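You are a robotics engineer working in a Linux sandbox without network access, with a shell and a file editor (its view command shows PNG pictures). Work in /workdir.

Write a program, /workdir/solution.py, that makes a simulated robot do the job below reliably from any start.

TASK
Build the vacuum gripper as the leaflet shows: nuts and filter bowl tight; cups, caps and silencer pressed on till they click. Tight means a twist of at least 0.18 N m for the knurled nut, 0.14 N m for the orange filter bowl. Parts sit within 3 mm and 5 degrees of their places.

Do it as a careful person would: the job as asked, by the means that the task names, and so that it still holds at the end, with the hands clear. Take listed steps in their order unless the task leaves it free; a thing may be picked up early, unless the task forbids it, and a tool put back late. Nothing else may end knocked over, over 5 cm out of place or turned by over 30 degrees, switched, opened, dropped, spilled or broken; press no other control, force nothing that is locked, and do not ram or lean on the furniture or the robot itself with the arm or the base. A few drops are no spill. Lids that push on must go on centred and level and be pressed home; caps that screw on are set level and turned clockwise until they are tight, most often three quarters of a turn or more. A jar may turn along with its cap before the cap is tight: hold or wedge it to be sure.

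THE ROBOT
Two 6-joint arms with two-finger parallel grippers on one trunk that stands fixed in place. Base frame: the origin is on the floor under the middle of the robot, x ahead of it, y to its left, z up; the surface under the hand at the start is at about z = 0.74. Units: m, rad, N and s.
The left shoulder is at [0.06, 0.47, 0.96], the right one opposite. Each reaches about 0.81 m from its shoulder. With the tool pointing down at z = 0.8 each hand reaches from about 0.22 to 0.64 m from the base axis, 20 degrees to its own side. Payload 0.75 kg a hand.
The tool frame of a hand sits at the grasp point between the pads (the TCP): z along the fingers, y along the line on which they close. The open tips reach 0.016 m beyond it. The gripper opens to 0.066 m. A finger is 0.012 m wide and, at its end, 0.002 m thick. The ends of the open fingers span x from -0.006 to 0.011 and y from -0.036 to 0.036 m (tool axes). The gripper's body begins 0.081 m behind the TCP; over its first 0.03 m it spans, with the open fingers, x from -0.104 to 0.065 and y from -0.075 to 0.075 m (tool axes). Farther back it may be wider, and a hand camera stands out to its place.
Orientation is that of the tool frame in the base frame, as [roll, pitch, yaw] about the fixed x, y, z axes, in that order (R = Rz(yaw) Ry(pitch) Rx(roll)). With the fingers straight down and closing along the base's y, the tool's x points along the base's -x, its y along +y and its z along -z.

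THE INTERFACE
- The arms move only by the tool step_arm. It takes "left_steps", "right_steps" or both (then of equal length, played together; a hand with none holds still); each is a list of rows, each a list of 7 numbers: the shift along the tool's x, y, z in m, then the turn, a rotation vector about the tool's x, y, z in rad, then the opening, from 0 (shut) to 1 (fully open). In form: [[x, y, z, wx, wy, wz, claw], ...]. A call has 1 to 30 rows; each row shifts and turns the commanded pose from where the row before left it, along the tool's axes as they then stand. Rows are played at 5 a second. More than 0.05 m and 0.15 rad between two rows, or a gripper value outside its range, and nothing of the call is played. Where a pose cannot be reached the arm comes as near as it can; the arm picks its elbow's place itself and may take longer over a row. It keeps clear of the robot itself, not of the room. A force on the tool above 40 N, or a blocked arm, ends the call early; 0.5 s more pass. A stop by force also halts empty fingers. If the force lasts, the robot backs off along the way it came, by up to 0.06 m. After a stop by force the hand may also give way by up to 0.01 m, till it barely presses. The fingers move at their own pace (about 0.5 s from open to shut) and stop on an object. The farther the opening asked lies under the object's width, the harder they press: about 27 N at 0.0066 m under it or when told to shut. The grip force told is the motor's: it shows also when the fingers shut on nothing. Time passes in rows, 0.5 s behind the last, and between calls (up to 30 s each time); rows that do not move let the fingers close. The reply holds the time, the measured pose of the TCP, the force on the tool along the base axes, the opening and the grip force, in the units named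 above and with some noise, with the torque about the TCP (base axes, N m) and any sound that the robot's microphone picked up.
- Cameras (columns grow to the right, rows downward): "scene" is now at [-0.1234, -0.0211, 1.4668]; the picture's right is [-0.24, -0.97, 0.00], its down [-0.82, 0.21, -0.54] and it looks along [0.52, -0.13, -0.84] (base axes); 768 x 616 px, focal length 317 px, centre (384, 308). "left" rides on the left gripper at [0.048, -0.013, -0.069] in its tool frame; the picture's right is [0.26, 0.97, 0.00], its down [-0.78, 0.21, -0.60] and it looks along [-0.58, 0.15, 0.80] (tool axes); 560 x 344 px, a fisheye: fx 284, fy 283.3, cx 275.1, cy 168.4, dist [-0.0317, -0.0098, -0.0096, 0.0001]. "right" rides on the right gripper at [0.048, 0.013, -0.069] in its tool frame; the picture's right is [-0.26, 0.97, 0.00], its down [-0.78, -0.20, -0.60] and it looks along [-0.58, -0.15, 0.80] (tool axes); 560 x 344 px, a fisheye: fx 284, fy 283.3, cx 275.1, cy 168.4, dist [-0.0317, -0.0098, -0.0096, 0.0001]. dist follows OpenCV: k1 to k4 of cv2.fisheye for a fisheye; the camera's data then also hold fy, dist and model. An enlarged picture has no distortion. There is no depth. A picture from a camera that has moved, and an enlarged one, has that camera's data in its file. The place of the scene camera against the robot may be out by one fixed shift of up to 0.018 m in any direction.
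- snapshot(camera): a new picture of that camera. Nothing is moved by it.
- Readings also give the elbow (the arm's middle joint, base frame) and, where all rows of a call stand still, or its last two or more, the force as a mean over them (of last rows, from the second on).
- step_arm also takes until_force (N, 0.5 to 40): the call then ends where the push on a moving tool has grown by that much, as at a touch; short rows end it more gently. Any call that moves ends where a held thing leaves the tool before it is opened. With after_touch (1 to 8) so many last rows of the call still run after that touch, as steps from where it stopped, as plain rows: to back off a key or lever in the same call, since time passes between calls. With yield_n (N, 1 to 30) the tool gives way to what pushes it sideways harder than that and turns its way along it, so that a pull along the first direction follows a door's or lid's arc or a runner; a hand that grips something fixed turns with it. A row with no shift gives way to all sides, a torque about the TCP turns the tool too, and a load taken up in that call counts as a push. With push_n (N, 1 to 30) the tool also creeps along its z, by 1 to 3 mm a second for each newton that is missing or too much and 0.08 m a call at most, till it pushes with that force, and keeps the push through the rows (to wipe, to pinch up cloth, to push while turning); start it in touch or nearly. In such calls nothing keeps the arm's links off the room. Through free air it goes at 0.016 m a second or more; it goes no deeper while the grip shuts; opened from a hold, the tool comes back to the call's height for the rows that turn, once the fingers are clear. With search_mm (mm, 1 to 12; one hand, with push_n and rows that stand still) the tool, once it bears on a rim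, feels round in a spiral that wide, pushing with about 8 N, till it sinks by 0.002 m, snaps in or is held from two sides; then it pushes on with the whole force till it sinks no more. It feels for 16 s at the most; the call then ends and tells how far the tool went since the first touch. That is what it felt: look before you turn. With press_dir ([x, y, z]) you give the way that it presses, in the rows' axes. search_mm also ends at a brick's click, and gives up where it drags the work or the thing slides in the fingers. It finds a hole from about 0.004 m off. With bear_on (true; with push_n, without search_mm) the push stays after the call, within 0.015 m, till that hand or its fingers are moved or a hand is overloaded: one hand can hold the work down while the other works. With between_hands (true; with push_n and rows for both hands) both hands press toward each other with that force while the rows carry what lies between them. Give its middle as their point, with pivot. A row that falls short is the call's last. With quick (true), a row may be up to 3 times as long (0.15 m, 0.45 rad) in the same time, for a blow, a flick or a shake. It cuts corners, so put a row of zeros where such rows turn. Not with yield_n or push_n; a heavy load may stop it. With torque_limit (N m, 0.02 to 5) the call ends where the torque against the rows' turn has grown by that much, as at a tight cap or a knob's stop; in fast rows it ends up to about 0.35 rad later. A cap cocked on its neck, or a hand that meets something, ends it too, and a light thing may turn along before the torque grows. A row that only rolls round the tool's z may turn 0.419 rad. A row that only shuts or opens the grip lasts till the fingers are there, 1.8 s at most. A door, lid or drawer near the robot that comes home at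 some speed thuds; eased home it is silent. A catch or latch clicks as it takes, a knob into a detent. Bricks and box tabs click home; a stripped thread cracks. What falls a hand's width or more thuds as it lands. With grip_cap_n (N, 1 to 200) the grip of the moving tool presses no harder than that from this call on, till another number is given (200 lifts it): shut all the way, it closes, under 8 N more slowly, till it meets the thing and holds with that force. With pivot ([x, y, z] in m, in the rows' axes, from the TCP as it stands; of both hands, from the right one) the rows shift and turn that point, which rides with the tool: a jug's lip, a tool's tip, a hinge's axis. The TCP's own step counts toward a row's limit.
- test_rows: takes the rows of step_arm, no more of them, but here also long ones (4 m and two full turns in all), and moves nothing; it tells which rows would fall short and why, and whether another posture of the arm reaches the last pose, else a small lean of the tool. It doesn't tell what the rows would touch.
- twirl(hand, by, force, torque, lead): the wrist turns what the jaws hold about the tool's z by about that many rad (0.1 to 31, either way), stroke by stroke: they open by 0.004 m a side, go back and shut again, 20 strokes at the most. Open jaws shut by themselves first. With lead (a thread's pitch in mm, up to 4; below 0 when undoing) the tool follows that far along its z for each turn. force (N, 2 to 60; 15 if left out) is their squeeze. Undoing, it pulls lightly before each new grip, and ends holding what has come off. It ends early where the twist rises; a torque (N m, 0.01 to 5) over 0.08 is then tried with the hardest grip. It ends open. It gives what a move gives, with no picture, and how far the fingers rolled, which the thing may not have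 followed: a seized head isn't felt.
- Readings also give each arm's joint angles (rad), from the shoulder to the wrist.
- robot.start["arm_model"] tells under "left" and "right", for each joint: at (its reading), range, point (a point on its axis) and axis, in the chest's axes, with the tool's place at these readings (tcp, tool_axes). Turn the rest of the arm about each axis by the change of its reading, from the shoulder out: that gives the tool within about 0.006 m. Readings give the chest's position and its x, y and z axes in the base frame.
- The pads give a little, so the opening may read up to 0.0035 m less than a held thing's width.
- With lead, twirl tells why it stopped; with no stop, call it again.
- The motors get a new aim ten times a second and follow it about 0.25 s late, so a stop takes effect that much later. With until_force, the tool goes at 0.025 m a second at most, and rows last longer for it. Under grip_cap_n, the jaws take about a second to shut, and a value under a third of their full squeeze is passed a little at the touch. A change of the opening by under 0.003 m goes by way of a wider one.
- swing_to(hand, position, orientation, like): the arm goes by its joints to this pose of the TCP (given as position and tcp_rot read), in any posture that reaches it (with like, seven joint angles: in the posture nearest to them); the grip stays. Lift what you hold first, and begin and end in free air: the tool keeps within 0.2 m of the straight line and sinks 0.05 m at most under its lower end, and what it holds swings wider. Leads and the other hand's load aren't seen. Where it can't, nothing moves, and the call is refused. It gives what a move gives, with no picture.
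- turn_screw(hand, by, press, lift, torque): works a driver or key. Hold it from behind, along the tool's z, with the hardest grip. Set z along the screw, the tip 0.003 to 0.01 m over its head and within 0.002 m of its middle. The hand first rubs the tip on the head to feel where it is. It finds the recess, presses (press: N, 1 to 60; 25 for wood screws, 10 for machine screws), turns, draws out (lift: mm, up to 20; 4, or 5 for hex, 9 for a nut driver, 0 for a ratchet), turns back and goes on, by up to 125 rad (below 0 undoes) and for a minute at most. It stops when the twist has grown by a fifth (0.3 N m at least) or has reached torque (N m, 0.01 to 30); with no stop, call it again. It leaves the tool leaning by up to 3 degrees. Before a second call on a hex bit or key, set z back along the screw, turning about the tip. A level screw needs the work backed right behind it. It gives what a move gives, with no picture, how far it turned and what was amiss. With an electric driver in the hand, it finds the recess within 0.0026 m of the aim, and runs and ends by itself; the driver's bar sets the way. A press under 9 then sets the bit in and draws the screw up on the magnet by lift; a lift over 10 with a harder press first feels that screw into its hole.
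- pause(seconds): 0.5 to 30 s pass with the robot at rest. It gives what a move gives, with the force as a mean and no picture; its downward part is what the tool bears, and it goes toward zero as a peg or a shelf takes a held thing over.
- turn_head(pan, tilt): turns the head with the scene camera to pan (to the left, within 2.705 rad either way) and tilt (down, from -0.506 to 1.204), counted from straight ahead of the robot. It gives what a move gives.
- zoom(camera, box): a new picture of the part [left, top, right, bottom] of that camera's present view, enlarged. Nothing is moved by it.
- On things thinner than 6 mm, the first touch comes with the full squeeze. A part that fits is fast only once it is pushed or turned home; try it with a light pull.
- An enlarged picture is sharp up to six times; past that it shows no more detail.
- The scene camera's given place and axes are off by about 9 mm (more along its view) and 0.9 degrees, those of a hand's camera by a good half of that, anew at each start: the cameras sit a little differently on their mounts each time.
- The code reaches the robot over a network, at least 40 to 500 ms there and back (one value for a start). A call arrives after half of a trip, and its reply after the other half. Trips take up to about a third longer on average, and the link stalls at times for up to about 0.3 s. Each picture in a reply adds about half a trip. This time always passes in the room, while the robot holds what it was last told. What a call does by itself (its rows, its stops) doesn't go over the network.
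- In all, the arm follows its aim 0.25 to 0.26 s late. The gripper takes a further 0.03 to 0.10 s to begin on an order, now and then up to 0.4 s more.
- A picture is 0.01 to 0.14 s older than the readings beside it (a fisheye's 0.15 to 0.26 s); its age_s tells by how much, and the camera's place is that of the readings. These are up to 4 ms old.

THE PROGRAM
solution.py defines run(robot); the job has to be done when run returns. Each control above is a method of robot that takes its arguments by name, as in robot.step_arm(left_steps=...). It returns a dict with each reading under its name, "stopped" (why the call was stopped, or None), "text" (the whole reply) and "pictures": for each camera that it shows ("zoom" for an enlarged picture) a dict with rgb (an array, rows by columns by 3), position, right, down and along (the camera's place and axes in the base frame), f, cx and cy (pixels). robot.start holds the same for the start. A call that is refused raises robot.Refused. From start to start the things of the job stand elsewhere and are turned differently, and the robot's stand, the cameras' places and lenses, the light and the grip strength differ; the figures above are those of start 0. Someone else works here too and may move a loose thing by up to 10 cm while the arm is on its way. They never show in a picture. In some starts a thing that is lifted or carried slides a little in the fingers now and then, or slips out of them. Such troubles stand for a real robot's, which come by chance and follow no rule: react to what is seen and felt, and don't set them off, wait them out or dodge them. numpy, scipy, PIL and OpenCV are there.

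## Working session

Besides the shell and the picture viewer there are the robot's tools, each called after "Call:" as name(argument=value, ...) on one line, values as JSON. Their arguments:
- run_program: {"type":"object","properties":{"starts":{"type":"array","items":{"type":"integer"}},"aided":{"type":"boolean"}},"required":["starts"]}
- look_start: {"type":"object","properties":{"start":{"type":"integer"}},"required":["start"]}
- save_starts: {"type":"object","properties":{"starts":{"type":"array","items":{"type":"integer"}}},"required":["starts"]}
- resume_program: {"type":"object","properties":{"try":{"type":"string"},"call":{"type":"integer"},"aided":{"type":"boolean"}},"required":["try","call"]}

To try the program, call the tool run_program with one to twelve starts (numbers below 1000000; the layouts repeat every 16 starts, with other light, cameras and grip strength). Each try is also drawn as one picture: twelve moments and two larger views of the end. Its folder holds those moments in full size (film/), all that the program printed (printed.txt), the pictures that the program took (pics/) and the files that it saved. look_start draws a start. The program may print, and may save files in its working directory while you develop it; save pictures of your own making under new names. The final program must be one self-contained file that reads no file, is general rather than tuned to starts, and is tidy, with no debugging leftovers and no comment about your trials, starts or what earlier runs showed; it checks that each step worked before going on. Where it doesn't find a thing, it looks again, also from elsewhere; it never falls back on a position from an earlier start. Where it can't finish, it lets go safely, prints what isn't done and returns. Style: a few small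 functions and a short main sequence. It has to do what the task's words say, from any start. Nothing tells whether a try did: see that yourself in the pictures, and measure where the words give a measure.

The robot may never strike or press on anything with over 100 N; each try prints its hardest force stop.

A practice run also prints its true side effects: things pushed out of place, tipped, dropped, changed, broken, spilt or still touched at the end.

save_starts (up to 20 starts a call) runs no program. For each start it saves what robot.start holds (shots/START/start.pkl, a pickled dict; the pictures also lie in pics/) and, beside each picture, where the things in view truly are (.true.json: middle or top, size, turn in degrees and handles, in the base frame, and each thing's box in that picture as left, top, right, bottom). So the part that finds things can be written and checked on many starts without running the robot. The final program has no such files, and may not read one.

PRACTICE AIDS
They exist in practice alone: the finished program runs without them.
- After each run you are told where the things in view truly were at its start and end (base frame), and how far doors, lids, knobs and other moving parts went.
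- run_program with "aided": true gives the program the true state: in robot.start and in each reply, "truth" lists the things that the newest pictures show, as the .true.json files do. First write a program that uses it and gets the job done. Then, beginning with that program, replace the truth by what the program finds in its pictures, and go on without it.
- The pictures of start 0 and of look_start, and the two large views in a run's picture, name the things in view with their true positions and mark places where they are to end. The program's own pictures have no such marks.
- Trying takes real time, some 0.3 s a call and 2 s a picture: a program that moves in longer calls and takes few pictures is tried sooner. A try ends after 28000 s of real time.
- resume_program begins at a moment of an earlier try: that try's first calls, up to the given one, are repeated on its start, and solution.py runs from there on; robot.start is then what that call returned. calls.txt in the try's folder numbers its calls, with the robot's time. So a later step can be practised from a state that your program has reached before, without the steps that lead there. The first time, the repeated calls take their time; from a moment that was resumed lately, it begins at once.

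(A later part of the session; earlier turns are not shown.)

Call:
run_program(starts=[39,6,10,44], aided=true)

```text
start 39: the program ran to its end; ended at 2914 s after 1785 calls; force stops 0; side effects: none; picture: runs/034_start39/film.png
truly, at the start (base frame, m): blue spacer middle [0.434, 0.114, 0.756], turned -177.0 degrees; blue spacer middle [0.543, -0.172, 0.756], turned -176.0 degrees; blue spacer middle [0.283, -0.089, 0.756], turned 176.0 degrees; blue spacer middle [0.418, 0.258, 0.756], turned -38.0 degrees; filter cartridge middle [0.277, 0.062, 0.761], turned -60.0 degrees; knurled nut middle [0.286, 0.3, 0.754], turned 154.0 degrees; suction cup middle [0.278, 0.013, 0.761], turned -154.0 degrees; knurled nut middle [0.557, 0.132, 0.75], turned -3.0 degrees; suction cup middle [0.429, -0.169, 0.761], turned 38.0 degrees; knurled nut middle [0.344, 0.097, 0.754], turned -2.0 degrees; suction cup middle [0.338, -0.14, 0.761], turned 12.0 degrees; knurled nut middle [0.549, 0.022, 0.754], turned -114.0 degrees; suction cup middle [0.375, -0.325, 0.761], turned -118.0 degrees; red blanking cap middle [0.487, -0.316, 0.756], turned -3.0 degrees; red blanking cap middle [0.559, -0.029, 0.748], turned -158.0 degrees; orange filter bowl middle [0.528, 0.29, 0.764], turned -101.0 degrees
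truly, at the end (base frame, m): blue spacer middle [0.398, 0.055, 0.774], turned 92.0 degrees; blue spacer middle [0.398, -0.095, 0.774], turned 92.0 degrees; blue spacer middle [0.474, -0.094, 0.774], turned 169.0 degrees; knurled nut middle [0.474, 0.055, 0.788], turned -75.0 degrees; suction cup middle [0.319, -0.042, 0.761], turned 20.0 degrees; knurled nut middle [0.398, -0.095, 0.788], turned 21.0 degrees; suction cup middle [0.43, -0.169, 0.761], turned 38.0 degrees; knurled nut middle [0.398, 0.055, 0.788], turned 70.0 degrees; suction cup middle [0.339, -0.14, 0.761], turned 12.0 degrees; knurled nut middle [0.474, -0.095, 0.788], turned 117.0 degrees; suction cup middle [0.376, -0.325, 0.761], turned -118.0 degrees; red blanking cap middle [0.48, -0.02, 0.778], turned 104.0 degrees; red blanking cap middle [0.392, -0.02, 0.778], turned 5.0 degrees; orange filter bowl middle [0.436, 0.008, 0.783], turned 23.0 degrees; bronze silencer middle [0.436, -0.05, 0.785], turned -36.0 degrees; address label middle [0.514, -0.52, 0.815], turned -90.0 degrees
Looking again, because the filter cartridge is not in the hand.
Looking again, because the filter cartridge is not where it was.
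Looking again, because the filter cartridge is not where it was.
Looking again, because the filter bowl is not in the hand.
Looking again, because the spacer is not in the hand.
Looking again, because the spacer is not in the hand.
Looking again, because the nut is not in the hand.
Looking again, because the nut is not in the hand.
Looking again, because a pose was out of reach.
Looking again, because a pose was out of reach.
Looking again, because the cap is not in the hand.
Looking again, because the cap is not in the hand.
Looking again, because neither hand can bring the cap to its place.
Looking again, because the silencer is not in the hand.
Looking again, because the cup is not in the hand.
Looking again, because the cup is not in the hand.
Looking again, because neither hand can bring the cup to its place.
Looking again, because neither hand can bring the cup to its place.
Looking again, because neither hand can bring the cup to its place.
Looking again, because neither hand can bring the cup to its place.
Not done: cup not fitted, cup not fitted, cup not fitted, cup not fitted.

start 6: the program ran to its end; ended at 3888 s after 2104 calls; force stops 0; side effects: none; picture: runs/034_start6/film.png
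truly, at the start (base frame, m): blue spacer middle [0.558, 0.31, 0.756], turned 39.0 degrees; blue spacer middle [0.398, 0.192, 0.756], turned -45.0 degrees; blue spacer middle [0.583, 0.237, 0.756], turned 1.0 degrees; blue spacer middle [0.474, 0.305, 0.756], turned 143.0 degrees; filter cartridge middle [0.568, 0.275, 0.761], turned -72.0 degrees; knurled nut middle [0.525, 0.251, 0.754], turned 37.0 degrees; suction cup middle [0.528, -0.254, 0.761], turned 178.0 degrees; knurled nut middle [0.333, -0.06, 0.754], turned 22.0 degrees; suction cup middle [0.616, -0.338, 0.754], turned 115.0 degrees; knurled nut middle [0.355, 0.036, 0.754], turned -179.0 degrees; suction cup middle [0.427, -0.368, 0.761], turned 24.0 degrees; knurled nut middle [0.342, 0.178, 0.754], turned 73.0 degrees; suction cup middle [0.375, -0.213, 0.761], turned 101.0 degrees; red blanking cap middle [0.543, -0.356, 0.756], turned -144.0 degrees; red blanking cap middle [0.291, -0.063, 0.756], turned -85.0 degrees; orange filter bowl middle [0.324, 0.091, 0.764], turned 8.0 degrees
truly, at the end (base frame, m): blue spacer middle [0.524, 0.006, 0.774], turned -47.0 degrees; blue spacer middle [0.449, 0.006, 0.774], turned 152.0 degrees; blue spacer middle [0.525, -0.144, 0.774], turned 58.0 degrees; knurled nut middle [0.449, 0.006, 0.788], turned 141.0 degrees; suction cup middle [0.528, -0.101, 0.779], turned 162.0 degrees; knurled nut middle [0.449, -0.144, 0.788], turned 95.0 degrees; suction cup middle [0.449, 0.006, 0.809], turned 95.0 degrees; knurled nut middle [0.525, -0.144, 0.788], turned -157.0 degrees; suction cup middle [0.525, -0.144, 0.809], turned 72.0 degrees; knurled nut middle [0.525, 0.006, 0.788], turned 166.0 degrees; suction cup middle [0.525, 0.006, 0.809], turned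 133.0 degrees; red blanking cap middle [0.465, -0.185, 0.756], turned -173.0 degrees; red blanking cap middle [0.531, -0.069, 0.778], turned 76.0 degrees; orange filter bowl middle [0.487, -0.041, 0.783], turned -161.0 degrees; bronze silencer middle [0.487, -0.099, 0.786], turned 0.0 degrees; brown mailer left inner wall middle [0.435, -0.706, 0.741], turned to 0.0 degrees (shut 90.0, open 0.0)
truly, parts that move: brown mailer left inner wall turns from 90 (shut) to 0 (open) degrees: 0 at the start, 0 to 0 on the way, 0 at the end
Looking again, because the filter cartridge is not in the hand.
Looking again, because the fingers missed the filter cartridge.
Looking again, because the filter bowl is not in the hand.
Looking again, because the spacer is not in the hand.
Looking again, because the spacer is not in the hand.
Looking again, because the nut is not in the hand.
Looking again, because the nut is not in the hand.
Looking again, because the cap is not in the hand.
Looking again, because the cap is not in the hand.
Looking again, because the cap is not where it was.
Looking again, because the cap is not where it was.
Looking again, because the cap is not where it was.
Looking again, because the cap is not where it was.
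Looking again, because the cap is not where it was.
Looking again, because the cap is not where it was.
Looking again, because the cap is not where it was.
Looking again, because the silencer is not in the hand.
Looking again, because the cup is not in the hand.
Looking again, because the cup is not in the hand.
Looking again, because the fingers missed the cup.
Looking again, because neither hand can bring the cup to its place.
Looking again, because neither hand can bring the cup to its place.
Looking again, because neither hand can bring the cup to its place.
Looking again, because neither hand can bring the cup to its place.
Looking again, because neither hand can bring the cup to its place.
Not done: cup not fitted.

start 10: the program ran to its end; ended at 2834 s after 1761 calls; force stops 0; side effects: none; picture: runs/034_start10/film.png
truly, at the start (base frame, m): blue spacer middle [0.385, -0.026, 0.756], turned 87.0 degrees; blue spacer middle [0.641, 0.224, 0.748], turned -62.0 degrees; blue spacer middle [0.395, 0.027, 0.756], turned 146.0 degrees; blue spacer middle [0.443, 0.209, 0.756], turned -168.0 degrees; filter cartridge middle [0.499, 0.167, 0.761], turned 104.0 degrees; knurled nut middle [0.336, -0.078, 0.754], turned 86.0 degrees; suction cup middle [0.577, -0.246, 0.761], turned -132.0 degrees; knurled nut middle [0.322, 0.232, 0.754], turned 13.0 degrees; suction cup middle [0.616, -0.336, 0.753], turned -10.0 degrees; knurled nut middle [0.584, 0.201, 0.754], turned -91.0 degrees; suction cup middle [0.34, -0.318, 0.761], turned -21.0 degrees; knurled nut middle [0.403, 0.257, 0.754], turned -155.0 degrees; suction cup middle [0.432, -0.277, 0.761], turned 10.0 degrees; red blanking cap middle [0.33, -0.012, 0.756], turned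 118.0 degrees; red blanking cap middle [0.614, -0.172, 0.748], turned 90.0 degrees; orange filter bowl middle [0.474, 0.358, 0.757], turned -3.0 degrees
truly, at the end (base frame, m): blue spacer middle [0.525, -0.144, 0.774], turned -59.0 degrees; blue spacer middle [0.524, 0.005, 0.774], turned -96.0 degrees; blue spacer middle [0.448, -0.144, 0.774], turned 55.0 degrees; blue spacer middle [0.449, 0.006, 0.774], turned -2.0 degrees; knurled nut middle [0.525, 0.005, 0.788], turned -128.0 degrees; suction cup middle [0.448, -0.144, 0.809], turned 112.0 degrees; knurled nut middle [0.448, -0.144, 0.788], turned 114.0 degrees; suction cup middle [0.525, 0.005, 0.809], turned -129.0 degrees; knurled nut middle [0.449, 0.006, 0.788], turned -72.0 degrees; suction cup middle [0.449, 0.006, 0.809], turned -91.0 degrees; knurled nut middle [0.524, -0.145, 0.788], turned -104.0 degrees; suction cup middle [0.524, -0.145, 0.809], turned -115.0 degrees; red blanking cap middle [0.53, -0.07, 0.778], turned 108.0 degrees; red blanking cap middle [0.442, -0.069, 0.778], turned 25.0 degrees; orange filter bowl middle [0.487, -0.041, 0.783], turned -54.0 degrees; bronze silencer middle [0.486, -0.099, 0.785], turned 82.0 degrees
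Looking again, because the filter cartridge is not in the hand.
Looking again, because the filter bowl is not in the hand.
Looking again, because the spacer is not in the hand.
Looking again, because the spacer is not in the hand.
Looking again, because the nut is not in the hand.
Looking again, because the nut is not in the hand.
Looking again, because the cap is not in the hand.
Looking again, because the cap is not in the hand.
Looking again, because neither hand can bring the cap to its place.
Looking again, because the silencer is not in the hand.
Looking again, because the cup is not in the hand.
Looking again, because the cup is not where it was.
Looking again, because the cup is not in the hand.
The vacuum gripper is built.

start 44: the program ran to its end; ended at 4159 s after 2087 calls; force stops 0; side effects: none; picture: runs/034_start44/film.png
truly, at the start (base frame, m): blue spacer middle [0.592, -0.152, 0.756], turned 124.0 degrees; blue spacer middle [0.313, 0.161, 0.756], turned 95.0 degrees; blue spacer middle [0.356, -0.112, 0.756], turned 79.0 degrees; blue spacer middle [0.326, 0.28, 0.756], turned 164.0 degrees; filter cartridge middle [0.475, 0.278, 0.761], turned -18.0 degrees; knurled nut middle [0.308, 0.213, 0.754], turned 45.0 degrees; suction cup middle [0.398, -0.397, 0.761], turned -132.0 degrees; knurled nut middle [0.61, 0.203, 0.748], turned -107.0 degrees; suction cup middle [0.523, -0.269, 0.761], turned 109.0 degrees; knurled nut middle [0.48, 0.143, 0.754], turned -59.0 degrees; suction cup middle [0.52, 0.089, 0.761], turned 10.0 degrees; knurled nut middle [0.47, 0.319, 0.754], turned 150.0 degrees; suction cup middle [0.411, -0.326, 0.761], turned -132.0 degrees; red blanking cap middle [0.609, -0.219, 0.748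], turned -60.0 degrees; red blanking cap middle [0.374, -0.161, 0.756], turned 63.0 degrees; orange filter bowl middle [0.349, -0.001, 0.764], turned -68.0 degrees
truly, at the end (base frame, m): blue spacer middle [0.449, -0.143, 0.774], turned 33.0 degrees; blue spacer middle [0.525, -0.143, 0.774], turned 55.0 degrees; blue spacer middle [0.449, 0.006, 0.774], turned -79.0 degrees; knurled nut middle [0.448, 0.006, 0.788], turned 129.0 degrees; suction cup middle [0.448, 0.006, 0.809], turned -127.0 degrees; suction cup middle [0.525, -0.144, 0.809], turned 166.0 degrees; knurled nut middle [0.525, -0.144, 0.788], turned -7.0 degrees; suction cup middle [0.524, 0.006, 0.809], turned 91.0 degrees; knurled nut middle [0.524, 0.006, 0.788], turned -54.0 degrees; suction cup middle [0.449, -0.144, 0.809], turned -118.0 degrees; red blanking cap middle [0.53, -0.068, 0.778], turned 32.0 degrees; red blanking cap middle [0.47, -0.07, 0.774], turned 55.0 degrees; orange filter bowl middle [0.486, -0.041, 0.783], turned 109.0 degrees; bronze silencer middle [0.486, -0.099, 0.785], turned 74.0 degrees; address label middle [0.564, -0.57, 0.815], turned -90.0 degrees; brown mailer left inner wall middle [0.435, -0.706, 0.741], turned to 0.0 degrees (shut 90.0, open 0.0)
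truly, parts that move: brown mailer left inner wall turns from 90 (shut) to 0 (open) degrees: 0 at the start, 0 to 0 on the way, 0 at the end
Looking again, because the filter cartridge is not in the hand.
Looking again, because the filter bowl is not in the hand.
Looking again, because the fingers missed the spacer.
Looking again, because the spacer is not in the hand.
Looking again, because the spacer is not in the hand.
Looking again, because the nut is not in the hand.
Looking again, because the nut is not in the hand.
Looking again, because stopped in row 10 (left hand): the held thing left the tool; the commanded pose is now the measured one.
Looking again, because stopped in row 11 (left hand): the held thing left the tool; the commanded pose is now the measured one.
Looking again, because no nut is to be seen.
Looking again, because no nut is to be seen.
Looking again, because no nut is to be seen.
Looking again, because no nut is to be seen.
Looking again, because no nut is to be seen.
Looking again, because no nut is to be seen.
Looking again, because the cap is not in the hand.
Looking again, because the cap is not in the hand.
Looking again, because the cap sits badly in the hand.
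Looking again, because neither hand can bring the cap to its place.
Looking again, because neither hand can bring the cap to its place.
Looking again, because neither hand can bring the cap to its place.
Looking again, because neither hand can bring the cap to its place.
Looking again, because neither hand can bring the cap to its place.
Looking again, because neither hand can bring the cap to its place.
Looking again, because the silencer is not in the hand.
Looking again, because the cup is not in the hand.
Looking again, because the cup is not in the hand.
The vacuum gripper is built.
```

```bash
cd /workdir; for s in 39 6; do echo == $s; grep -n "DROP\|TROUBLE\|TRUE\|SKIP\|^stock\|relay\|sweep" runs/034_start$s/log.txt | cut -c1-170 | awk '!(/TRUE/ && seen[$2 $3 $4 $5 $6 $7]++)'; done
```

```text
== 39
19:stock 0 17 [('nut', (0.47, 0.7), 0.93)]
20:   TRUE knurled nut [-152.  122.  -16.] tilt 37 nearest 12
40:DROP filter cartridge 0.84 [-30.48 -25.69  88.69]
43:TROUBLE 136 the filter cartridge is not in the hand 
45:stock 0 16 [('nut', (0.47, 0.66), 0.69)]
46:  sweep 0.0 16
47:  sweep -0.25 17
48:   TRUE filter cartridge [61. -9.  7.] tilt 90 nearest 427
50:157 299 filter cartridge left 1.5 relay [-345.15  121.26] [-211.37  -71.19] 11.3
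52:TROUBLE 161 the filter cartridge is not where it was 
54:stock 0 16 [('nut', (0.47, 0.64), 0.69)]
55:  sweep 0.0 16
56:  sweep -0.25 17
61:TROUBLE 184 the filter cartridge is not where it was 
63:stock 0 17 [('nut', (0.47, 0.66), 0.69), ('filter cartridge', (0.29, 0.66), 0.1)]
66:196 379 filter cartridge left 2.2 relay [ 60.56 -10.02] [-211.37  -71.19] 12.3
68:199 406 filter cartridge left 2.3 relay [60.78 -8.7 ] [-206.69  -66.35] 13.3
95:DROP filter bowl 0.35 [-229.54   45.07   86.19]
98:TROUBLE 278 the filter bowl is not in the hand 
101:stock 1 16 [('nut', (0.48, 0.67), 0.69)]
144:DROP spacer 0.44 [ 56.85 -65.25 104.97]
147:TROUBLE 457 the spacer is not in the hand 
151:stock 2 15 [('nut', (0.47, 0.65), 0.69)]
158:DROP spacer 0.7 [ 60.59  -9.14 103.68]
161:TROUBLE 488 the spacer is not in the hand 
165:stock 2 15 [('nut', (0.47, 0.65), 0.93)]
226:DROP nut 0.62 [-109.53   51.24  103.51]
229:TROUBLE 679 the nut is not in the hand 
237:stock 6 11 []
238:   TRUE knurled nut [-193.  201.  -20.] tilt 180 nearest 3
244:DROP nut 0.86 [-80.37  21.88 100.42]
246:TROUBLE 711 the nut is not in the hand 
254:stock 6 11 []
256:   TRUE knurled nut [-89.   3.   6.] tilt 180 nearest 2
357:1045 1712 nut left -2.1 relay [-88.49   2.68] [-126.  -137.6] 31.7
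404:TROUBLE 1200 a pose was out of reach 
415:stock 9 8 []
423:TROUBLE 1234 a pose was out of reach 
434:stock 9 8 []
450:1282 2097 nut left -2.3 relay [-193.73  200.5 ] [-114.  -137.4] 32.5
505:DROP cap 0.59 [177.5   52.29 101.39]
508:TROUBLE 1463 the cap is not in the hand 
520:stock 10 7 [('cap', (0.53, 0.96), 0.06)]
521:   TRUE red blanking cap [190.  64. -10.] tilt 90 nearest 1
527:DROP cap 0.58 [148.37  52.6   98.39]
530:TROUBLE 1495 the cap is not in the hand 
542:stock 10 7 [('cap', (0.49, 0.95), 0.06), ('cap', (0.5, 0.85), 0.05)]
543:   TRUE red blanking cap [163.  60. -10.] tilt 90 nearest 1
545:1507 2454 cap right 1.5 relay [190.29  64.06] [338.    72.64] 9.2
547:TROUBLE 1510 neither hand can bring the cap to its place 
559:stock 10 7 [('cap', (0.49, 0.96), 0.05), ('cap', (0.5, 0.84), 0.05)]
562:1522 2490 cap right -1.5 relay [162.9   59.54] [338.    72.64] 9.2
581:1574 2577 cap right -1.5 relay [190.3   64.05] [338.    72.64] 9.1
605:DROP silencer 0.7 [112.72 -10.69  94.5 ]
608:TROUBLE 1649 the silencer is not in the hand 
622:stock 12 5 []
640:DROP cup 0.37 [ -1.88 -85.98  85.42]
643:TROUBLE 1710 the cup is not in the hand 
658:stock 13 4 []
664:DROP cup 0.17 [  8.63 -65.23  88.24]
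666:TROUBLE 1741 the cup is not in the hand 
681:stock 13 4 [('cup', (0.49, 0.6), -1.0)]
682:   TRUE suction cup [  22. -116.   -5.] tilt 180 nearest 1
683:TROUBLE 1753 neither hand can bring the cup to its place 
698:stock 13 4 [('cup', (0.49, 0.58), -1.0)]
700:TROUBLE 1763 neither hand can bring the cup to its place 
715:stock 13 4 [('cup', (0.49, 0.59), -1.0)]
717:TROUBLE 1773 neither hand can bring the cup to its place 
732:stock 13 4 [('cup', (0.48, 0.58), -1.0)]
734:TROUBLE 1783 neither hand can bring the cup to its place 
== 6
19:stock 0 17 [('cup', (0.44, 0.54), 0.62)]
20:   TRUE suction cup [268. 131. -12.] tilt 54 nearest 1
26:DROP filter cartridge 0.17 [-308.09   48.28   92.12]
29:TROUBLE 80 the filter cartridge is not in the hand 
31:stock 0 17 [('filter cartridge', (0.43, 0.82), -0.12), ('cup', (0.44, 0.52), 0.62)]
32:   TRUE filter cartridge [-249.   95.  -11.] tilt 90 nearest 2
34:91 164 filter cartridge left 1.8 relay [-248.35   93.85] [-203.    -87.43] 12.0
46:TROUBLE 128 the fingers missed the filter cartridge 
48:stock 0 17 [('filter cartridge', (0.48, 0.78), 0.66), ('cup', (0.44, 0.53), 0.62)]
49:   TRUE filter cartridge [-245.  -22.  -11.] tilt 90 nearest 8
53:142 271 filter cartridge left 0.9 relay [-244.27  -22.3 ] [-190.   -87.5] 8.7
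55:145 281 filter cartridge left -0.9 relay [-244.33  -22.18] [-180.   -77.5] 10.5
57:148 289 filter cartridge left -0.8 relay [-244.12  -21.63] [-190.   -87.5] 8.5
88:DROP filter bowl 0.5 [-100.24  -77.59   82.17]
90:TROUBLE 236 the filter bowl is not in the hand 
93:stock 1 16 [('filter bowl', (0.46, 0.61), 0.1), ('cup', (0.44, 0.54), 0.62)]
95:   TRUE orange filter bowl [-76. -99.  -1.] tilt 91 nearest 2
148:DROP spacer 0.12 [-295.53   49.7    98.86]
151:TROUBLE 459 the spacer is not in the hand 
155:stock 2 15 [('cup', (0.44, 0.53), 0.61)]
162:DROP spacer 0.05 [-378.34   55.51   96.59]
165:TROUBLE 489 the spacer is not in the hand 
169:stock 2 15 [('cup', (0.44, 0.53), 0.62)]
184:540 922 spacer left 0.0 relay [-375.27  -10.71] [-170.  -167.5] 6.1
217:630 1065 spacer left 0.0 relay [-295.36   50.67] [-170.  -167.5] 6.1
242:DROP nut 0.75 [ 46.14  -3.98 101.04]
244:TROUBLE 719 the nut is not in the hand 
252:stock 6 11 [('cup', (0.44, 0.54), 0.62)]
253:   TRUE knurled nut [ 77. -13.   6.] tilt 180 nearest 3
257:733 1240 nut right 2.3 relay [ 76.93 -12.34] [ -26.97 -122.32] 31.4
270:DROP nut 0.17 [   5.44 -103.21  105.4 ]
273:TROUBLE 779 the nut is not in the hand 
281:stock 6 11 [('nut', (0.46, 0.95), 0.0), ('cup', (0.44, 0.53), 0.61)]
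282:   TRUE knurled nut [   0. -110.   -4.] tilt 90 nearest 1
489:DROP cap 0.26 [222.66  45.4   96.68]
492:TROUBLE 1483 the cap is not in the hand 
504:stock 10 7 [('cup', (0.44, 0.54), 0.62)]
511:DROP cap 0.2 [188.73  46.54  96.58]
514:TROUBLE 1515 the cap is not in the hand 
526:stock 10 7 [('cup', (0.44, 0.56), 0.62)]
528:   TRUE red blanking cap [188.  47.  16.] tilt 0 nearest 37
531:TROUBLE 1529 the cap is not where it was 
543:stock 10 7 [('cup', (0.44, 0.57), 0.62)]
560:TROUBLE 1572 the cap is not where it was 
573:stock 11 6 [('cup', (0.45, 0.56), 0.63)]
578:TROUBLE 1585 the cap is not where it was 
591:stock 11 5 [('cup', (0.45, 0.56), 0.62)]
592:  sweep 0.0 5
593:  sweep -0.25 5
594:  sweep 0.25 6
599:TROUBLE 1611 the cap is not where it was 
612:stock 11 5 [('cup', (0.44, 0.57), 0.62)]
613:  sweep 0.0 5
614:  sweep -0.25 5
615:  sweep 0.25 6
618:1634 2879 cap right 1.5 relay [172.88  73.17] [  56.95 -123.54] 13.0
620:TROUBLE 1637 the cap is not where it was 
633:stock 11 5 [('cup', (0.45, 0.57), 0.63)]
634:  sweep 0.0 5
635:  sweep -0.25 5
636:  sweep 0.25 5
637:  sweep -0.1 6
642:TROUBLE 1670 the cap is not where it was 
655:stock 11 5 [('cup', (0.45, 0.57), 0.62)]
656:  sweep 0.0 5
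657:  sweep -0.25 5
658:  sweep 0.25 5
659:  sweep -0.1 6
669:1725 3087 cap right -1.5 relay [234.45  62.19] [  18.   -147.54] 11.7
671:TROUBLE 1728 the cap is not where it was 
672:SKIP cap
685:stock 11 5 [('cup', (0.45, 0.56), 0.62)]
687:   TRUE red blanking cap [ -71. -161.   16.] tilt 0 nearest 217
693:DROP silencer 0.59 [ 42.42 -72.83  91.78]
695:TROUBLE 1757 the silencer is not in the hand 
708:stock 11 5 [('cup', (0.45, 0.56), 0.62)]
728:DROP cup 0.36 [110.31 -52.07  87.84]
731:TROUBLE 1816 the cup is not in the hand 
745:stock 12 4 [('cup', (0.5, 0.59), 0.62), ('cup', (0.45, 0.57), 0.62)]
747:   TRUE suction cup [124. -52.  -4.] tilt 52 nearest 2
754:DROP cup 0.83 [45.    9.11 86.  ]
756:TROUBLE 1847 the cup is not in the hand 
770:stock 12 4 [('cup', (0.49, 0.58), 0.61), ('cup', (0.45, 0.56), 0.62), ('cup', (0.53, 0.47), 0.19)]
771:   TRUE suction cup [50. 11. 14.] tilt 54 nearest 9
774:   TRUE red blanking cap [115. -20. -10.] tilt 180 nearest 133
811:1944 3485 cup right -1.6 relay [49.82  4.68] [  33.   -167.57] 27.4
818:TROUBLE 1960 the fingers missed the cup 
835:stock 15 0 []
836:  sweep 0.0 0
837:  sweep -0.25 0
838:  sweep 0.25 0
839:  sweep -0.1 1
840:   TRUE suction cup [31. 43. 13.] tilt 180 nearest 2
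842:TROUBLE 1988 neither hand can bring the cup to its place 
859:stock 15 0 []
860:  sweep 0.0 0
861:  sweep -0.25 0
862:  sweep 0.25 0
863:  sweep -0.1 1
866:TROUBLE 2016 neither hand can bring the cup to its place 
883:stock 15 0 []
884:  sweep 0.0 0
885:  sweep -0.25 0
886:  sweep 0.25 0
887:  sweep -0.1 1
890:TROUBLE 2044 neither hand can bring the cup to its place 
907:stock 15 0 []
908:  sweep 0.0 0
909:  sweep -0.25 0
910:  sweep 0.25 0
911:  sweep -0.1 1
914:TROUBLE 2072 neither hand can bring the cup to its place 
931:stock 15 0 []
932:  sweep 0.0 0
933:  sweep -0.25 0
934:  sweep 0.25 0
935:  sweep -0.1 1
938:TROUBLE 2100 neither hand can bring the cup to its place 
```

```bash
cd /workdir; for s in 10 44; do echo == $s; grep -n "DROP\|TROUBLE\|TRUE\|SKIP\|^stock\|relay" runs/034_start$s/log.txt | cut -c1-150 | awk '!(/TRUE/ && seen[$2 $3 $4 $5 $6 $7]++)' | grep -v "not in the hand"; done; sed -n 392,404p runs/034_start39/log.txt | cut -c1-220;  sed -n 416,423p runs/034_start39/log.txt | cut -c1-220
```

```text
== 10
19:stock 0 17 [('cap', (0.5, 0.96), 0.05), ('filter bowl', (0.43, 0.8), 0.01)]
20:   TRUE red blanking cap [102. 129. -18.] tilt 90 nearest 1
21:   TRUE orange filter bowl [-428.  -11.   -9.] tilt 90 nearest 1
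27:DROP filter cartridge -0.13 [-235.47   15.47    2.46]
31:stock 0 17 [('cap', (0.5, 0.97), 0.05), ('filter bowl', (0.43, 0.8), 0.0)]
53:DROP filter bowl 0.42 [-301.78   10.78   97.59]
59:stock 1 16 [('cap', (0.5, 0.98), 0.05), ('filter bowl', (0.47, 0.74), -0.02)]
61:   TRUE orange filter bowl [-375.   14.   -1.] tilt 91 nearest 1
62:151 252 filter bowl left 0.9 relay [-374.93   13.65] [-140.  -167.5] 4.8
111:DROP spacer 0.9 [ 61.03  26.44 100.26]
118:stock 2 15 [('cap', (0.5, 0.99), 0.05)]
125:DROP spacer 0.98 [ 74.14  37.1  100.65]
131:stock 3 14 [('cap', (0.5, 0.98), 0.05)]
177:DROP nut 0.81 [ 55.49   6.07 102.53]
188:stock 6 11 [('cap', (0.5, 0.99), 0.05)]
195:DROP nut 0.68 [69.43 24.95 98.64]
205:stock 6 11 [('cap', (0.5, 0.98), 0.05)]
206:   TRUE knurled nut [60.  9.  6.] tilt 180 nearest 2
210:567 857 nut right 2.4 relay [61.18  9.23] [-197.02 -112.71] 32.9
273:785 1185 nut left 0.0 relay [-327.16  -82.06] [-140.  -167.5] 6.6
417:DROP cap 0.26 [ -49.44 -102.76   97.31]
432:stock 10 7 [('cap', (0.5, 0.91), 0.05)]
439:DROP cap 0.46 [-28.75 -36.14  98.55]
453:stock 10 7 [('cap', (0.5, 0.89), 0.05)]
467:1326 2061 cap right -1.8 relay [101.62 127.77] [346.91  28.48] 10.5
469:TROUBLE 1330 neither hand can bring the cap to its place 
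482:stock 11 6 [('cap', (0.5, 0.89), 0.05)]
484:1341 2091 cap right 1.8 relay [101.62 127.75] [348.    32.47] 10.9
508:DROP silencer -0.15 [125.13 -11.57   1.86]
524:stock 12 5 [('silencer', (0.38, 0.77), -0.01)]
525:1429 2221 silencer right 1.6 relay [242.91  74.33] [ -85.62 -176.45] 9.4
549:DROP cup 0.56 [172.04  53.05  85.87]
567:stock 13 3 [('cup', (0.46, 0.52), 1.0)]
572:   TRUE suction cup [171.  55.  -5.] tilt 1 nearest 39
575:TROUBLE 1537 the cup is not where it was 
590:stock 13 3 [('cup', (0.46, 0.49), 1.0)]
601:DROP cup 0.08 [ 220.13 -125.45   86.08]
619:stock 13 3 [('cup', (0.46, 0.52), 1.0), ('cup', (0.34, 0.49), 0.15)]
625:   TRUE suction cup [ 208. -106.    0.] tilt 81 nearest 3
702:stock 17 0 []
== 44
19:stock 0 17 [('nut', (0.45, 0.96), 0.96)]
20:   TRUE knurled nut [-273.  125.  -18.] tilt 16 nearest 2
26:DROP filter cartridge -0.23 [-348.15  -11.73    1.93]
30:stock 0 17 [('nut', (0.44, 0.96), 0.96)]
55:DROP filter bowl 0.82 [-34.13 -23.32  87.39]
60:stock 1 16 [('nut', (0.44, 0.97), 0.96), ('filter bowl', (0.46, 0.87), -1.0)]
62:   TRUE orange filter bowl [-20. -83.  -2.] tilt 180 nearest 1
63:163 290 filter bowl left 2.4 relay [-20.49 -83.11] [-248.39  -73.29] 8.5
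118:TROUBLE 379 the fingers missed the spacer 
122:stock 2 15 [('nut', (0.45, 0.98), 0.96)]
129:DROP spacer -0.21 [ -44.23 -115.46    1.64]
135:stock 2 15 [('nut', (0.45, 0.97), 0.96)]
142:DROP spacer 0.91 [63.53 25.46 99.86]
148:stock 2 15 [('nut', (0.45, 0.97), 0.96)]
211:DROP nut 0.72 [-136.86   56.36  104.19]
221:stock 6 10 []
229:   TRUE knurled nut [566. 223. -12.] tilt 90 nearest 812
235:DROP nut 0.74 [-133.39   -4.88   99.19]
246:stock 6 10 []
315:958 1770 nut left 0.0 relay [-213.22   -5.01] [ -70.  -167.5] 6.2
372:TROUBLE 1140 stopped in row 10 (left hand): the held thing left the tool; the commanded pose is now the measured one ^^^^^^^^^^^^^^^^^^^^^^^^^^^^^
389:stock 8 8 []
404:TROUBLE 1199 stopped in row 11 (left hand): the held thing left the tool; the commanded pose is now the measured one ^^^^^^^^^^^^^^^^^^^^^^^^^^^^^
421:stock 8 8 []
478:TROUBLE 1400 no nut is to be seen 
489:stock 9 7 []
498:TROUBLE 1443 no nut is to be seen 
509:stock 9 7 []
518:TROUBLE 1486 no nut is to be seen 
529:stock 9 7 []
538:TROUBLE 1529 no nut is to be seen 
549:stock 9 7 []
558:TROUBLE 1572 no nut is to be seen 
569:stock 9 7 []
578:TROUBLE 1615 no nut is to be seen 
579:SKIP nut
590:stock 9 7 []
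597:DROP cap 0.57 [ 27.89 -23.93  99.29]
611:stock 9 7 [('cap', (0.54, 0.97), 0.06)]
613:   TRUE red blanking cap [  0. -15.   8.] tilt 90 nearest 1
619:DROP cap 0.56 [ 84.51  51.35 100.67]
632:stock 9 7 [('cap', (0.54, 0.98), 0.06), ('cap', (0.51, 0.9), 0.05)]
634:   TRUE red blanking cap [ 92. 127. -18.] tilt 90 nearest 1
636:1685 3447 cap right -1.9 relay [ 92.42 126.05] [  46.89 -133.43] 11.2
641:TROUBLE 1700 the cap sits badly in the hand 
652:stock 9 7 [('cap', (0.54, 0.97), 0.06), ('cap', (0.5, 0.8), 0.06)]
656:1711 3498 cap right 1.7 relay [ 93.02 123.35] [  46.89 -133.43] 12.1
675:TROUBLE 1763 neither hand can bring the cap to its place 
687:stock 10 6 [('cap', (0.54, 0.98), 0.06)]
690:TROUBLE 1774 neither hand can bring the cap to its place 
702:stock 10 6 [('cap', (0.54, 0.98), 0.06)]
705:TROUBLE 1782 neither hand can bring the cap to its place 
717:stock 10 6 [('cap', (0.54, 0.98), 0.06)]
720:TROUBLE 1790 neither hand can bring the cap to its place 
732:stock 10 6 [('cap', (0.54, 0.98), 0.06)]
735:TROUBLE 1798 neither hand can bring the cap to its place 
747:stock 10 6 [('cap', (0.54, 0.98), 0.06)]
750:TROUBLE 1806 neither hand can bring the cap to its place 
751:SKIP cap
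763:stock 10 5 []
771:DROP silencer 0.57 [116.32 -36.67  95.05]
786:stock 10 5 []
806:DROP cup 0.17 [289.9  -49.65  90.91]
822:stock 11 3 []
826:   TRUE suction cup [280. -37.  -4.] tilt 52 nearest 3
834:DROP cup 0.31 [160.56  44.31  86.13]
850:stock 11 3 []
921:stock 15 0 []
  stroke 23 25.4 (0.07 -0.8 xy1.3 z-1 F8) back [-1.1 -0.8  0.8]
  stroke 23 25.4 (0.04 -0.9 xy0.9 z1 F7) back [ 0.1 -0.9  0.8]
  stroke 4 44.5 (0.02 -0.2 xy0.9 z2 F14) (0.00 -0.4 xy0.5 z3 F15) (-0.04 -0.4 xy1.2 z3 F9) (0.07 -0.1 xy0.2 z3 F11) back [ 0.2 -0.9  2.7]
  stroke 4 25.7 (-0.02 -0.3 xy1.2 z3 F14) (0.01 -0.8 xy1.2 z3 F10) (0.02 -0.8 xy1.5 z3 F17) (0.04 -0.5 xy1.5 z3 F3) back [-1.1  0.5  0.2]
   twist 0.03  0.25
  stroke 4 25.7 (-0.04 -0.2 xy1.4 z0 F1) (-0.04 -0.1 xy1.5 z0 F15) (0.01 -0.6 xy1.3 z0 F6) (0.01 -0.2 xy1.2 z0 F10) back [1.  0.6 1.3]
   twist -0.0  0.13
  stroke 4 25.7 (0.00 -0.3 xy0.8 z1 F8) (-0.04 -0.4 xy0.7 z1 F14) (0.03 -0.5 xy0.9 z1 F3) (0.10 -0.9 xy0.8 z1 F6) back [ 0.1  0.1 -1.1]
   twist 0.09  0.0
  stroke 4 25.7 (0.14 -1.5 xy0.5 z-1 F0) (0.29 -2.1 xy0.7 z-1 F10) (0.20 -1.3 xy0.8 z-1 F10) (0.12 -1.6 xy1.6 z-1 F3) back [ 0.  -0.6 -0.6]
   twist 0.28 FIRM -0.12
   # 1200 step_arm {}  | left hand out of reach, approached as far as the arm can: row 1 (row 1: the arm can't take that pose from this posture; short by 0.0 m and 0.052 rad)
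TROUBLE 1200 a pose was out of reach 
   TRUE knurled nut [-193.  201.  -20.] tilt 180 nearest 3
1212 1983 screw nut left 24 lean 0.0
  plate view 0.87 [-0.61  0.14  0.07] [-0.2   0.02  0.19]
  seat view 0.87 [ 0.05 -0.33  0.82] | true foot [-74.99 -36.87  16.  ] err [ 0.33 -1.09  0.82] tilt 0 yaw 71.0
  straddle (0.2 0.3 0.0) (0.5 0.9 -12.4 12.0 4) (0.9 0.4 -5.0 5.0 4) (1.1 0.5 0.7 -0.1 4)
  stroke 4 44.6 (0.05 -0.1 xy0.7 z2 F2) (0.05 -0.1 xy1.2 z2 F2) (0.06 0.1 xy0.8 z4 F6) (-0.01 0.2 xy0.7 z2 F11) back [-0.2 -0.5  1.5]
   # 1234 step_arm {}  | left hand out of reach, approached as far as the arm can: row 1 (row 1: the arm can't take that pose from this posture; short by 0.0 m and 0.052 rad)
TROUBLE 1234 a pose was out of reach 
```

```bash
cd /workdir; sed -n 467,469p runs/034_start10/log.txt | cut -c1-250;  sed -n 484,490p runs/034_start10/log.txt | cut -c1-250; echo; sed -n 545,547p runs/034_start39/log.txt | cut -c1-250; echo; sed -n 112,118p runs/034_start44/log.txt | cut -c1-250; echo; sed -n 352,372p runs/034_start44/log.txt | cut -c1-250; sed -n 390,404p runs/034_start44/log.txt | cut -c1-250; sed -n 422,446p runs/034_start44/log.txt | cut -c1-250; grep -n "^1\(19[89]\|200\|13[89]\|140\)" runs/034_start39/calls.txt | cut -c1-400
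```

```text
1326 2061 cap right -1.8 relay [101.62 127.77] [346.91  28.48] 10.5
  part view 0.67 [ 0.46 -0.16 -1.9 ] [1.   0.01 0.05] [-0.  1. -0.] | true foot [101.9  129.27 -26.  ] err [-0.12 -1.04 -1.55] tilt 90 yaw 90.0
TROUBLE 1330 neither hand can bring the cap to its place 
1341 2091 cap right 1.8 relay [101.62 127.75] [348.    32.47] 10.9
  part view 0.78 [ 0.23 -0.54  1.1 ] [1.   0.01 0.05] [1.   0.   0.04] | true foot [101.9  129.27 -26.  ] err [ 0.26 -1.29  1.44] tilt 90 yaw 90.0
  straddle (-0.5 1.9 3.5) (2.5 1.5 4.9) (0.2 -0.6 2.1) (-0.4 -0.6 -13.0 9.9 4) (0.2 -0.0 -4.3 2.9 4) (-1.0 -0.4 -1.0 -1.3 2) (-0.6 -0.4 -0.0 -2.3 2)
  width 0.0148 held [ 0.01 -0.05 10.51]
  load view [0.93 0.76 0.53] [ 0.15 -0.18  0.26] [-0.    0.01 -0.01]
  moved 0.09
  set down (-0.8 -0.9 -1.8) (0.8 -0.5 -12.6 12.8 5) (-0.3 -0.2 -8.8 8.6 4) (-0.2 -0.2 -4.9 4.6 5) (-0.5 -0.1 -4.5 0.6 11) (-0.9 -0.1 -4.3 -3.4 17)

1507 2454 cap right 1.5 relay [190.29  64.06] [338.    72.64] 9.2
  part view 0.7 [ 0.66 -0.62 -2.68] [ 0.68 -0.73  0.06] [ 0.73  0.68 -0.09] | true foot [189.97  64.21 -18.  ] err [ 0.92  0.53 -2.36] tilt 90 yaw 44.0
TROUBLE 1510 neither hand can bring the cap to its place 

  plate view 0.82 [-0.36 -0.72 -0.12] [ 0.05 -0.08  0.23]
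  seat view 1.0 [-0.03  0.   -0.21] | true foot [-28.88   0.11   0.5 ] err [ 0.89 -0.14 -0.51] tilt 0 yaw 109.0
368 616 spacer right 0.0 final [  42.   -128.91] [75. 38.] 1.2
  part view 0.93 [ 0.43 -0.23  0.71] [-0. -0.  1.] [-0. -0.  1.] | true foot [  42.26 -128.81  -18.  ] err [-0.03  0.34  0.61] tilt 0 yaw 79.0
  straddle (0.3 0.4 0.9) (-0.4 -0.7 -11.8 11.1 3) (-0.4 -0.9 -3.8 4.1 3) (-0.4 0.9 -0.4 0.0 4)
  width 0.0 held [ 0.28 -0.38 11.15]
TROUBLE 379 the fingers missed the spacer 

  stroke 4 44.2 (0.02 -0.1 xy0.5 z4 F21) (0.05 -0.3 xy1.2 z4 F20) (0.05 -0.3 xy0.9 z4 F20) (-0.01 -0.2 xy0.8 z4 F17) back [-1.1 -0.5 -0.7]
  stroke 4 25.7 (0.11 -0.7 xy0.5 z-0 F19) (0.01 -0.7 xy0.6 z-0 F19) (0.04 -0.6 xy0.7 z-0 F18) (0.08 -0.6 xy0.9 z-0 F19) back [ 0.3  0.6 -0.5]
   twist 0.08  0.25
  stroke 4 25.5 (0.10 -0.6 xy0.5 z-1 F16) (0.13 -0.6 xy0.6 z-1 F17) (0.08 -0.5 xy0.3 z-0 F8) (0.08 -0.8 xy0.2 z-0 F16) back [-0.1 -0.1  0.1]
   twist 0.1  0.13
  stroke 4 25.5 (0.07 -0.8 xy0.3 z-0 F19) (0.04 -0.7 xy0.2 z0 F12) (0.11 -1.0 xy0.4 z0 F17) (0.08 -1.0 xy0.4 z0 F16) back [-0.1 -0.5  0.6]
   twist 0.08  0.0
  stroke 4 25.5 (0.07 -0.8 xy0.7 z1 F20) (0.15 -1.1 xy0.5 z1 F20) (0.27 -2.1 xy0.6 z1 F16) (0.47 -3.1 xy0.6 z1 F19) back [ 0.4  0.9 -0.2]
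   twist 0.44 FIRM -0.12
  stroke 4 25.7 (0.32 -2.0 xy0.2 z-0 F17) (0.27 -1.6 xy0.3 z-0 F18) (0.35 -2.6 xy0.8 z-0 F17) (0.50 -3.6 xy1.0 z0 F16) back [-0.6 -0.5 -0.2]
   twist 0.47 FIRM -0.25
  height by count -0.25
  plate view 0.74 [-0.35 -0.25  0.32] [-0.09 -0.4  -0.07]
  seat view 0.86 [ 0.24 -0.29  0.54] | true foot [74.08 39.22 16.  ] err [ 1.21 -0.97  0.54] tilt 0 yaw -7.0
1123 2087 nut left -0.2 final [-133.84   -4.42] [-75. -38.] 1.7
  part view 0.77 [-0.33  0.26  0.16] [ 0. -0.  1.] [0. 0. 1.] | true foot [-133.87   -4.    -18.  ] err [-0.22 -0.75  0.36] tilt 0 yaw 125.0
  straddle (-0.7 -2.5 2.7) (0.9 -0.9 2.1) (0.7 0.1 -9.2 9.9 3) (-0.2 0.9 -2.8 2.2 3) (-1.1 0.3 -0.6 -0.6 4)
  width 0.0255 held [-0.99  0.02 11.24]
  load view [0.84 0.69 0.59] [ 0.03  0.02 -0.08] [0.   0.01 0.  ]
   # 1140 step_arm {} stopped in row 10 (left hand): the held thing left the tool; the commanded pose is now the measured one | 
TROUBLE 1140 stopped in row 10 (left hand): the held thing left the tool; the commanded pose is now the measured one ^^^^^^^^^^^^^^^^^^^^^^^^^^^^^^^^^^^^^^^^^^^^^^^^^^^^^^^^^
  sweep 0.0 8
  sweep -0.25 8
  sweep 0.25 8
  sweep -0.1 8
  sweep 0.1 8
  sweep -0.4 8
  sweep 0.4 8
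   TRUE knurled nut [566. 223. -12.] tilt 90 nearest 526
1184 2244 nut left 0.2 final [-128.72  -12.44] [-75. -38.] 1.7
  part view 0.73 [-0.6  -0.08 -0.03] [ 0. -0.  1.] [-0. -0.  1.] | true foot [-129.87  -11.    -18.  ] err [ 1.24 -2.05  0.09] tilt 0 yaw 107.0
  straddle (-0.1 -1.4 2.9) (0.4 -1.4 -6.8 9.1 4) (0.2 0.0 1.0 0.0 3)
  width 0.0257 held [ 0.26 -0.29 10.27]
  load view [0.85 0.7  0.6 ] [-0.15  0.   -0.38] [-0.   -0.01  0.  ]
   # 1199 step_arm {} stopped in row 11 (left hand): the held thing left the tool; the commanded pose is now the measured one | heard: thud
TROUBLE 1199 stopped in row 11 (left hand): the held thing left the tool; the commanded pose is now the measured one ^^^^^^^^^^^^^^^^^^^^^^^^^^^^^^^^^^^^^^^^^^^^^^^^^^^^^^^^^
  sweep 0.0 8
  sweep -0.25 8
  sweep 0.25 8
  sweep -0.1 8
  sweep 0.1 8
  sweep -0.4 8
  sweep 0.4 8
   TRUE knurled nut [566. 223. -12.] tilt 90 nearest 526
1242 2392 nut left 0.3 final [-128.53   -6.53] [-75. -38.] 1.9
  part view 0.77 [-0.68 -0.22  0.29] [-0. -0.  1.] [-0. -0.  1.] | true foot [-129.87   -5.    -18.  ] err [ 1.57 -2.21  0.5 ] tilt 0 yaw 115.0
  straddle (1.4 -1.7 3.2) (0.6 -1.4 3.2) (-1.0 -0.5 -9.2 8.8 4) (0.1 -1.4 -1.2 1.8 4) (-1.0 0.4 -1.4 0.0 2) (-1.6 0.8 -0.6 -1.4 3)
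  width 0.0252 held [ 0.72 -1.6  11.69]
  load view [0.87 0.72 0.63] [-0.09 -0.03  0.01] [-0.01  0.01  0.  ]
  plate view 0.82 [ 0.51  0.15 -0.33] [-0.09 -0.09 -0.13]
  moved 0.09
  over seat [-74.5 -37.3  54.7] | true foot [-74.84 -35.94  55.  ] err [ 0.38 -1.42 -0.25] tilt 1 yaw 142.0
  enter (0.8 1.1 -17.8 17.7 1) (-0.8 -0.5 -13.6 14.7 2) (-0.3 -0.6 -11.8 10.6 4) (-0.4 -0.6 -9.0 7.6 4) (-0.5 0.0 -5.8 4.6 3) (0.3 -0.5 -2.5 1.6 4) (1.2 -1.1 1.9 -0.9 2)
  rubbed 
  home [ 0.03 -0.07 -9.11]  (0.3 -0.3 -4.8 5.1 3) (0.1 -0.2 -3.1 0.0 9) (0.0 -0.1 -3.1 -3.1 12)
  plate view 0.76 [0.24 0.03 0.01] [-0.04  0.06 -0.02]
  seat view 0.88 [-0.04  0.03  9.74] | true foot [-75.84 -36.94  25.  ] err [ 0.83 -1.1   0.74] tilt 0 yaw 142.0
1278 2449 screw nut right 18 lean 0.4
  plate view 0.84 [ 0.98  1.26 -0.09] [-0.05  0.07 -0.31]
  seat view 0.86 [-0.15 -0.25  9.1 ] | true foot [-75.84 -36.94  25.  ] err [ 1.09 -1.22  0.1 ] tilt 0 yaw 142.0
  straddle (3.1 2.0 5.3) (-0.9 -1.1 1.8) (-0.2 0.2 -11.0 10.2 3) (-0.5 -0.2 -6.1 3.2 4) (0.0 0.8 2.7 -2.9 3)
1138:1138 1872.4 s step_arm
1139:1139 1877.8 s step_arm
1140:1140 1879.0 s step_arm
1198:1198 1971.4 s step_arm
1199:1199 1972.6 s step_arm
1200:1200 1974.2 s step_arm
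```

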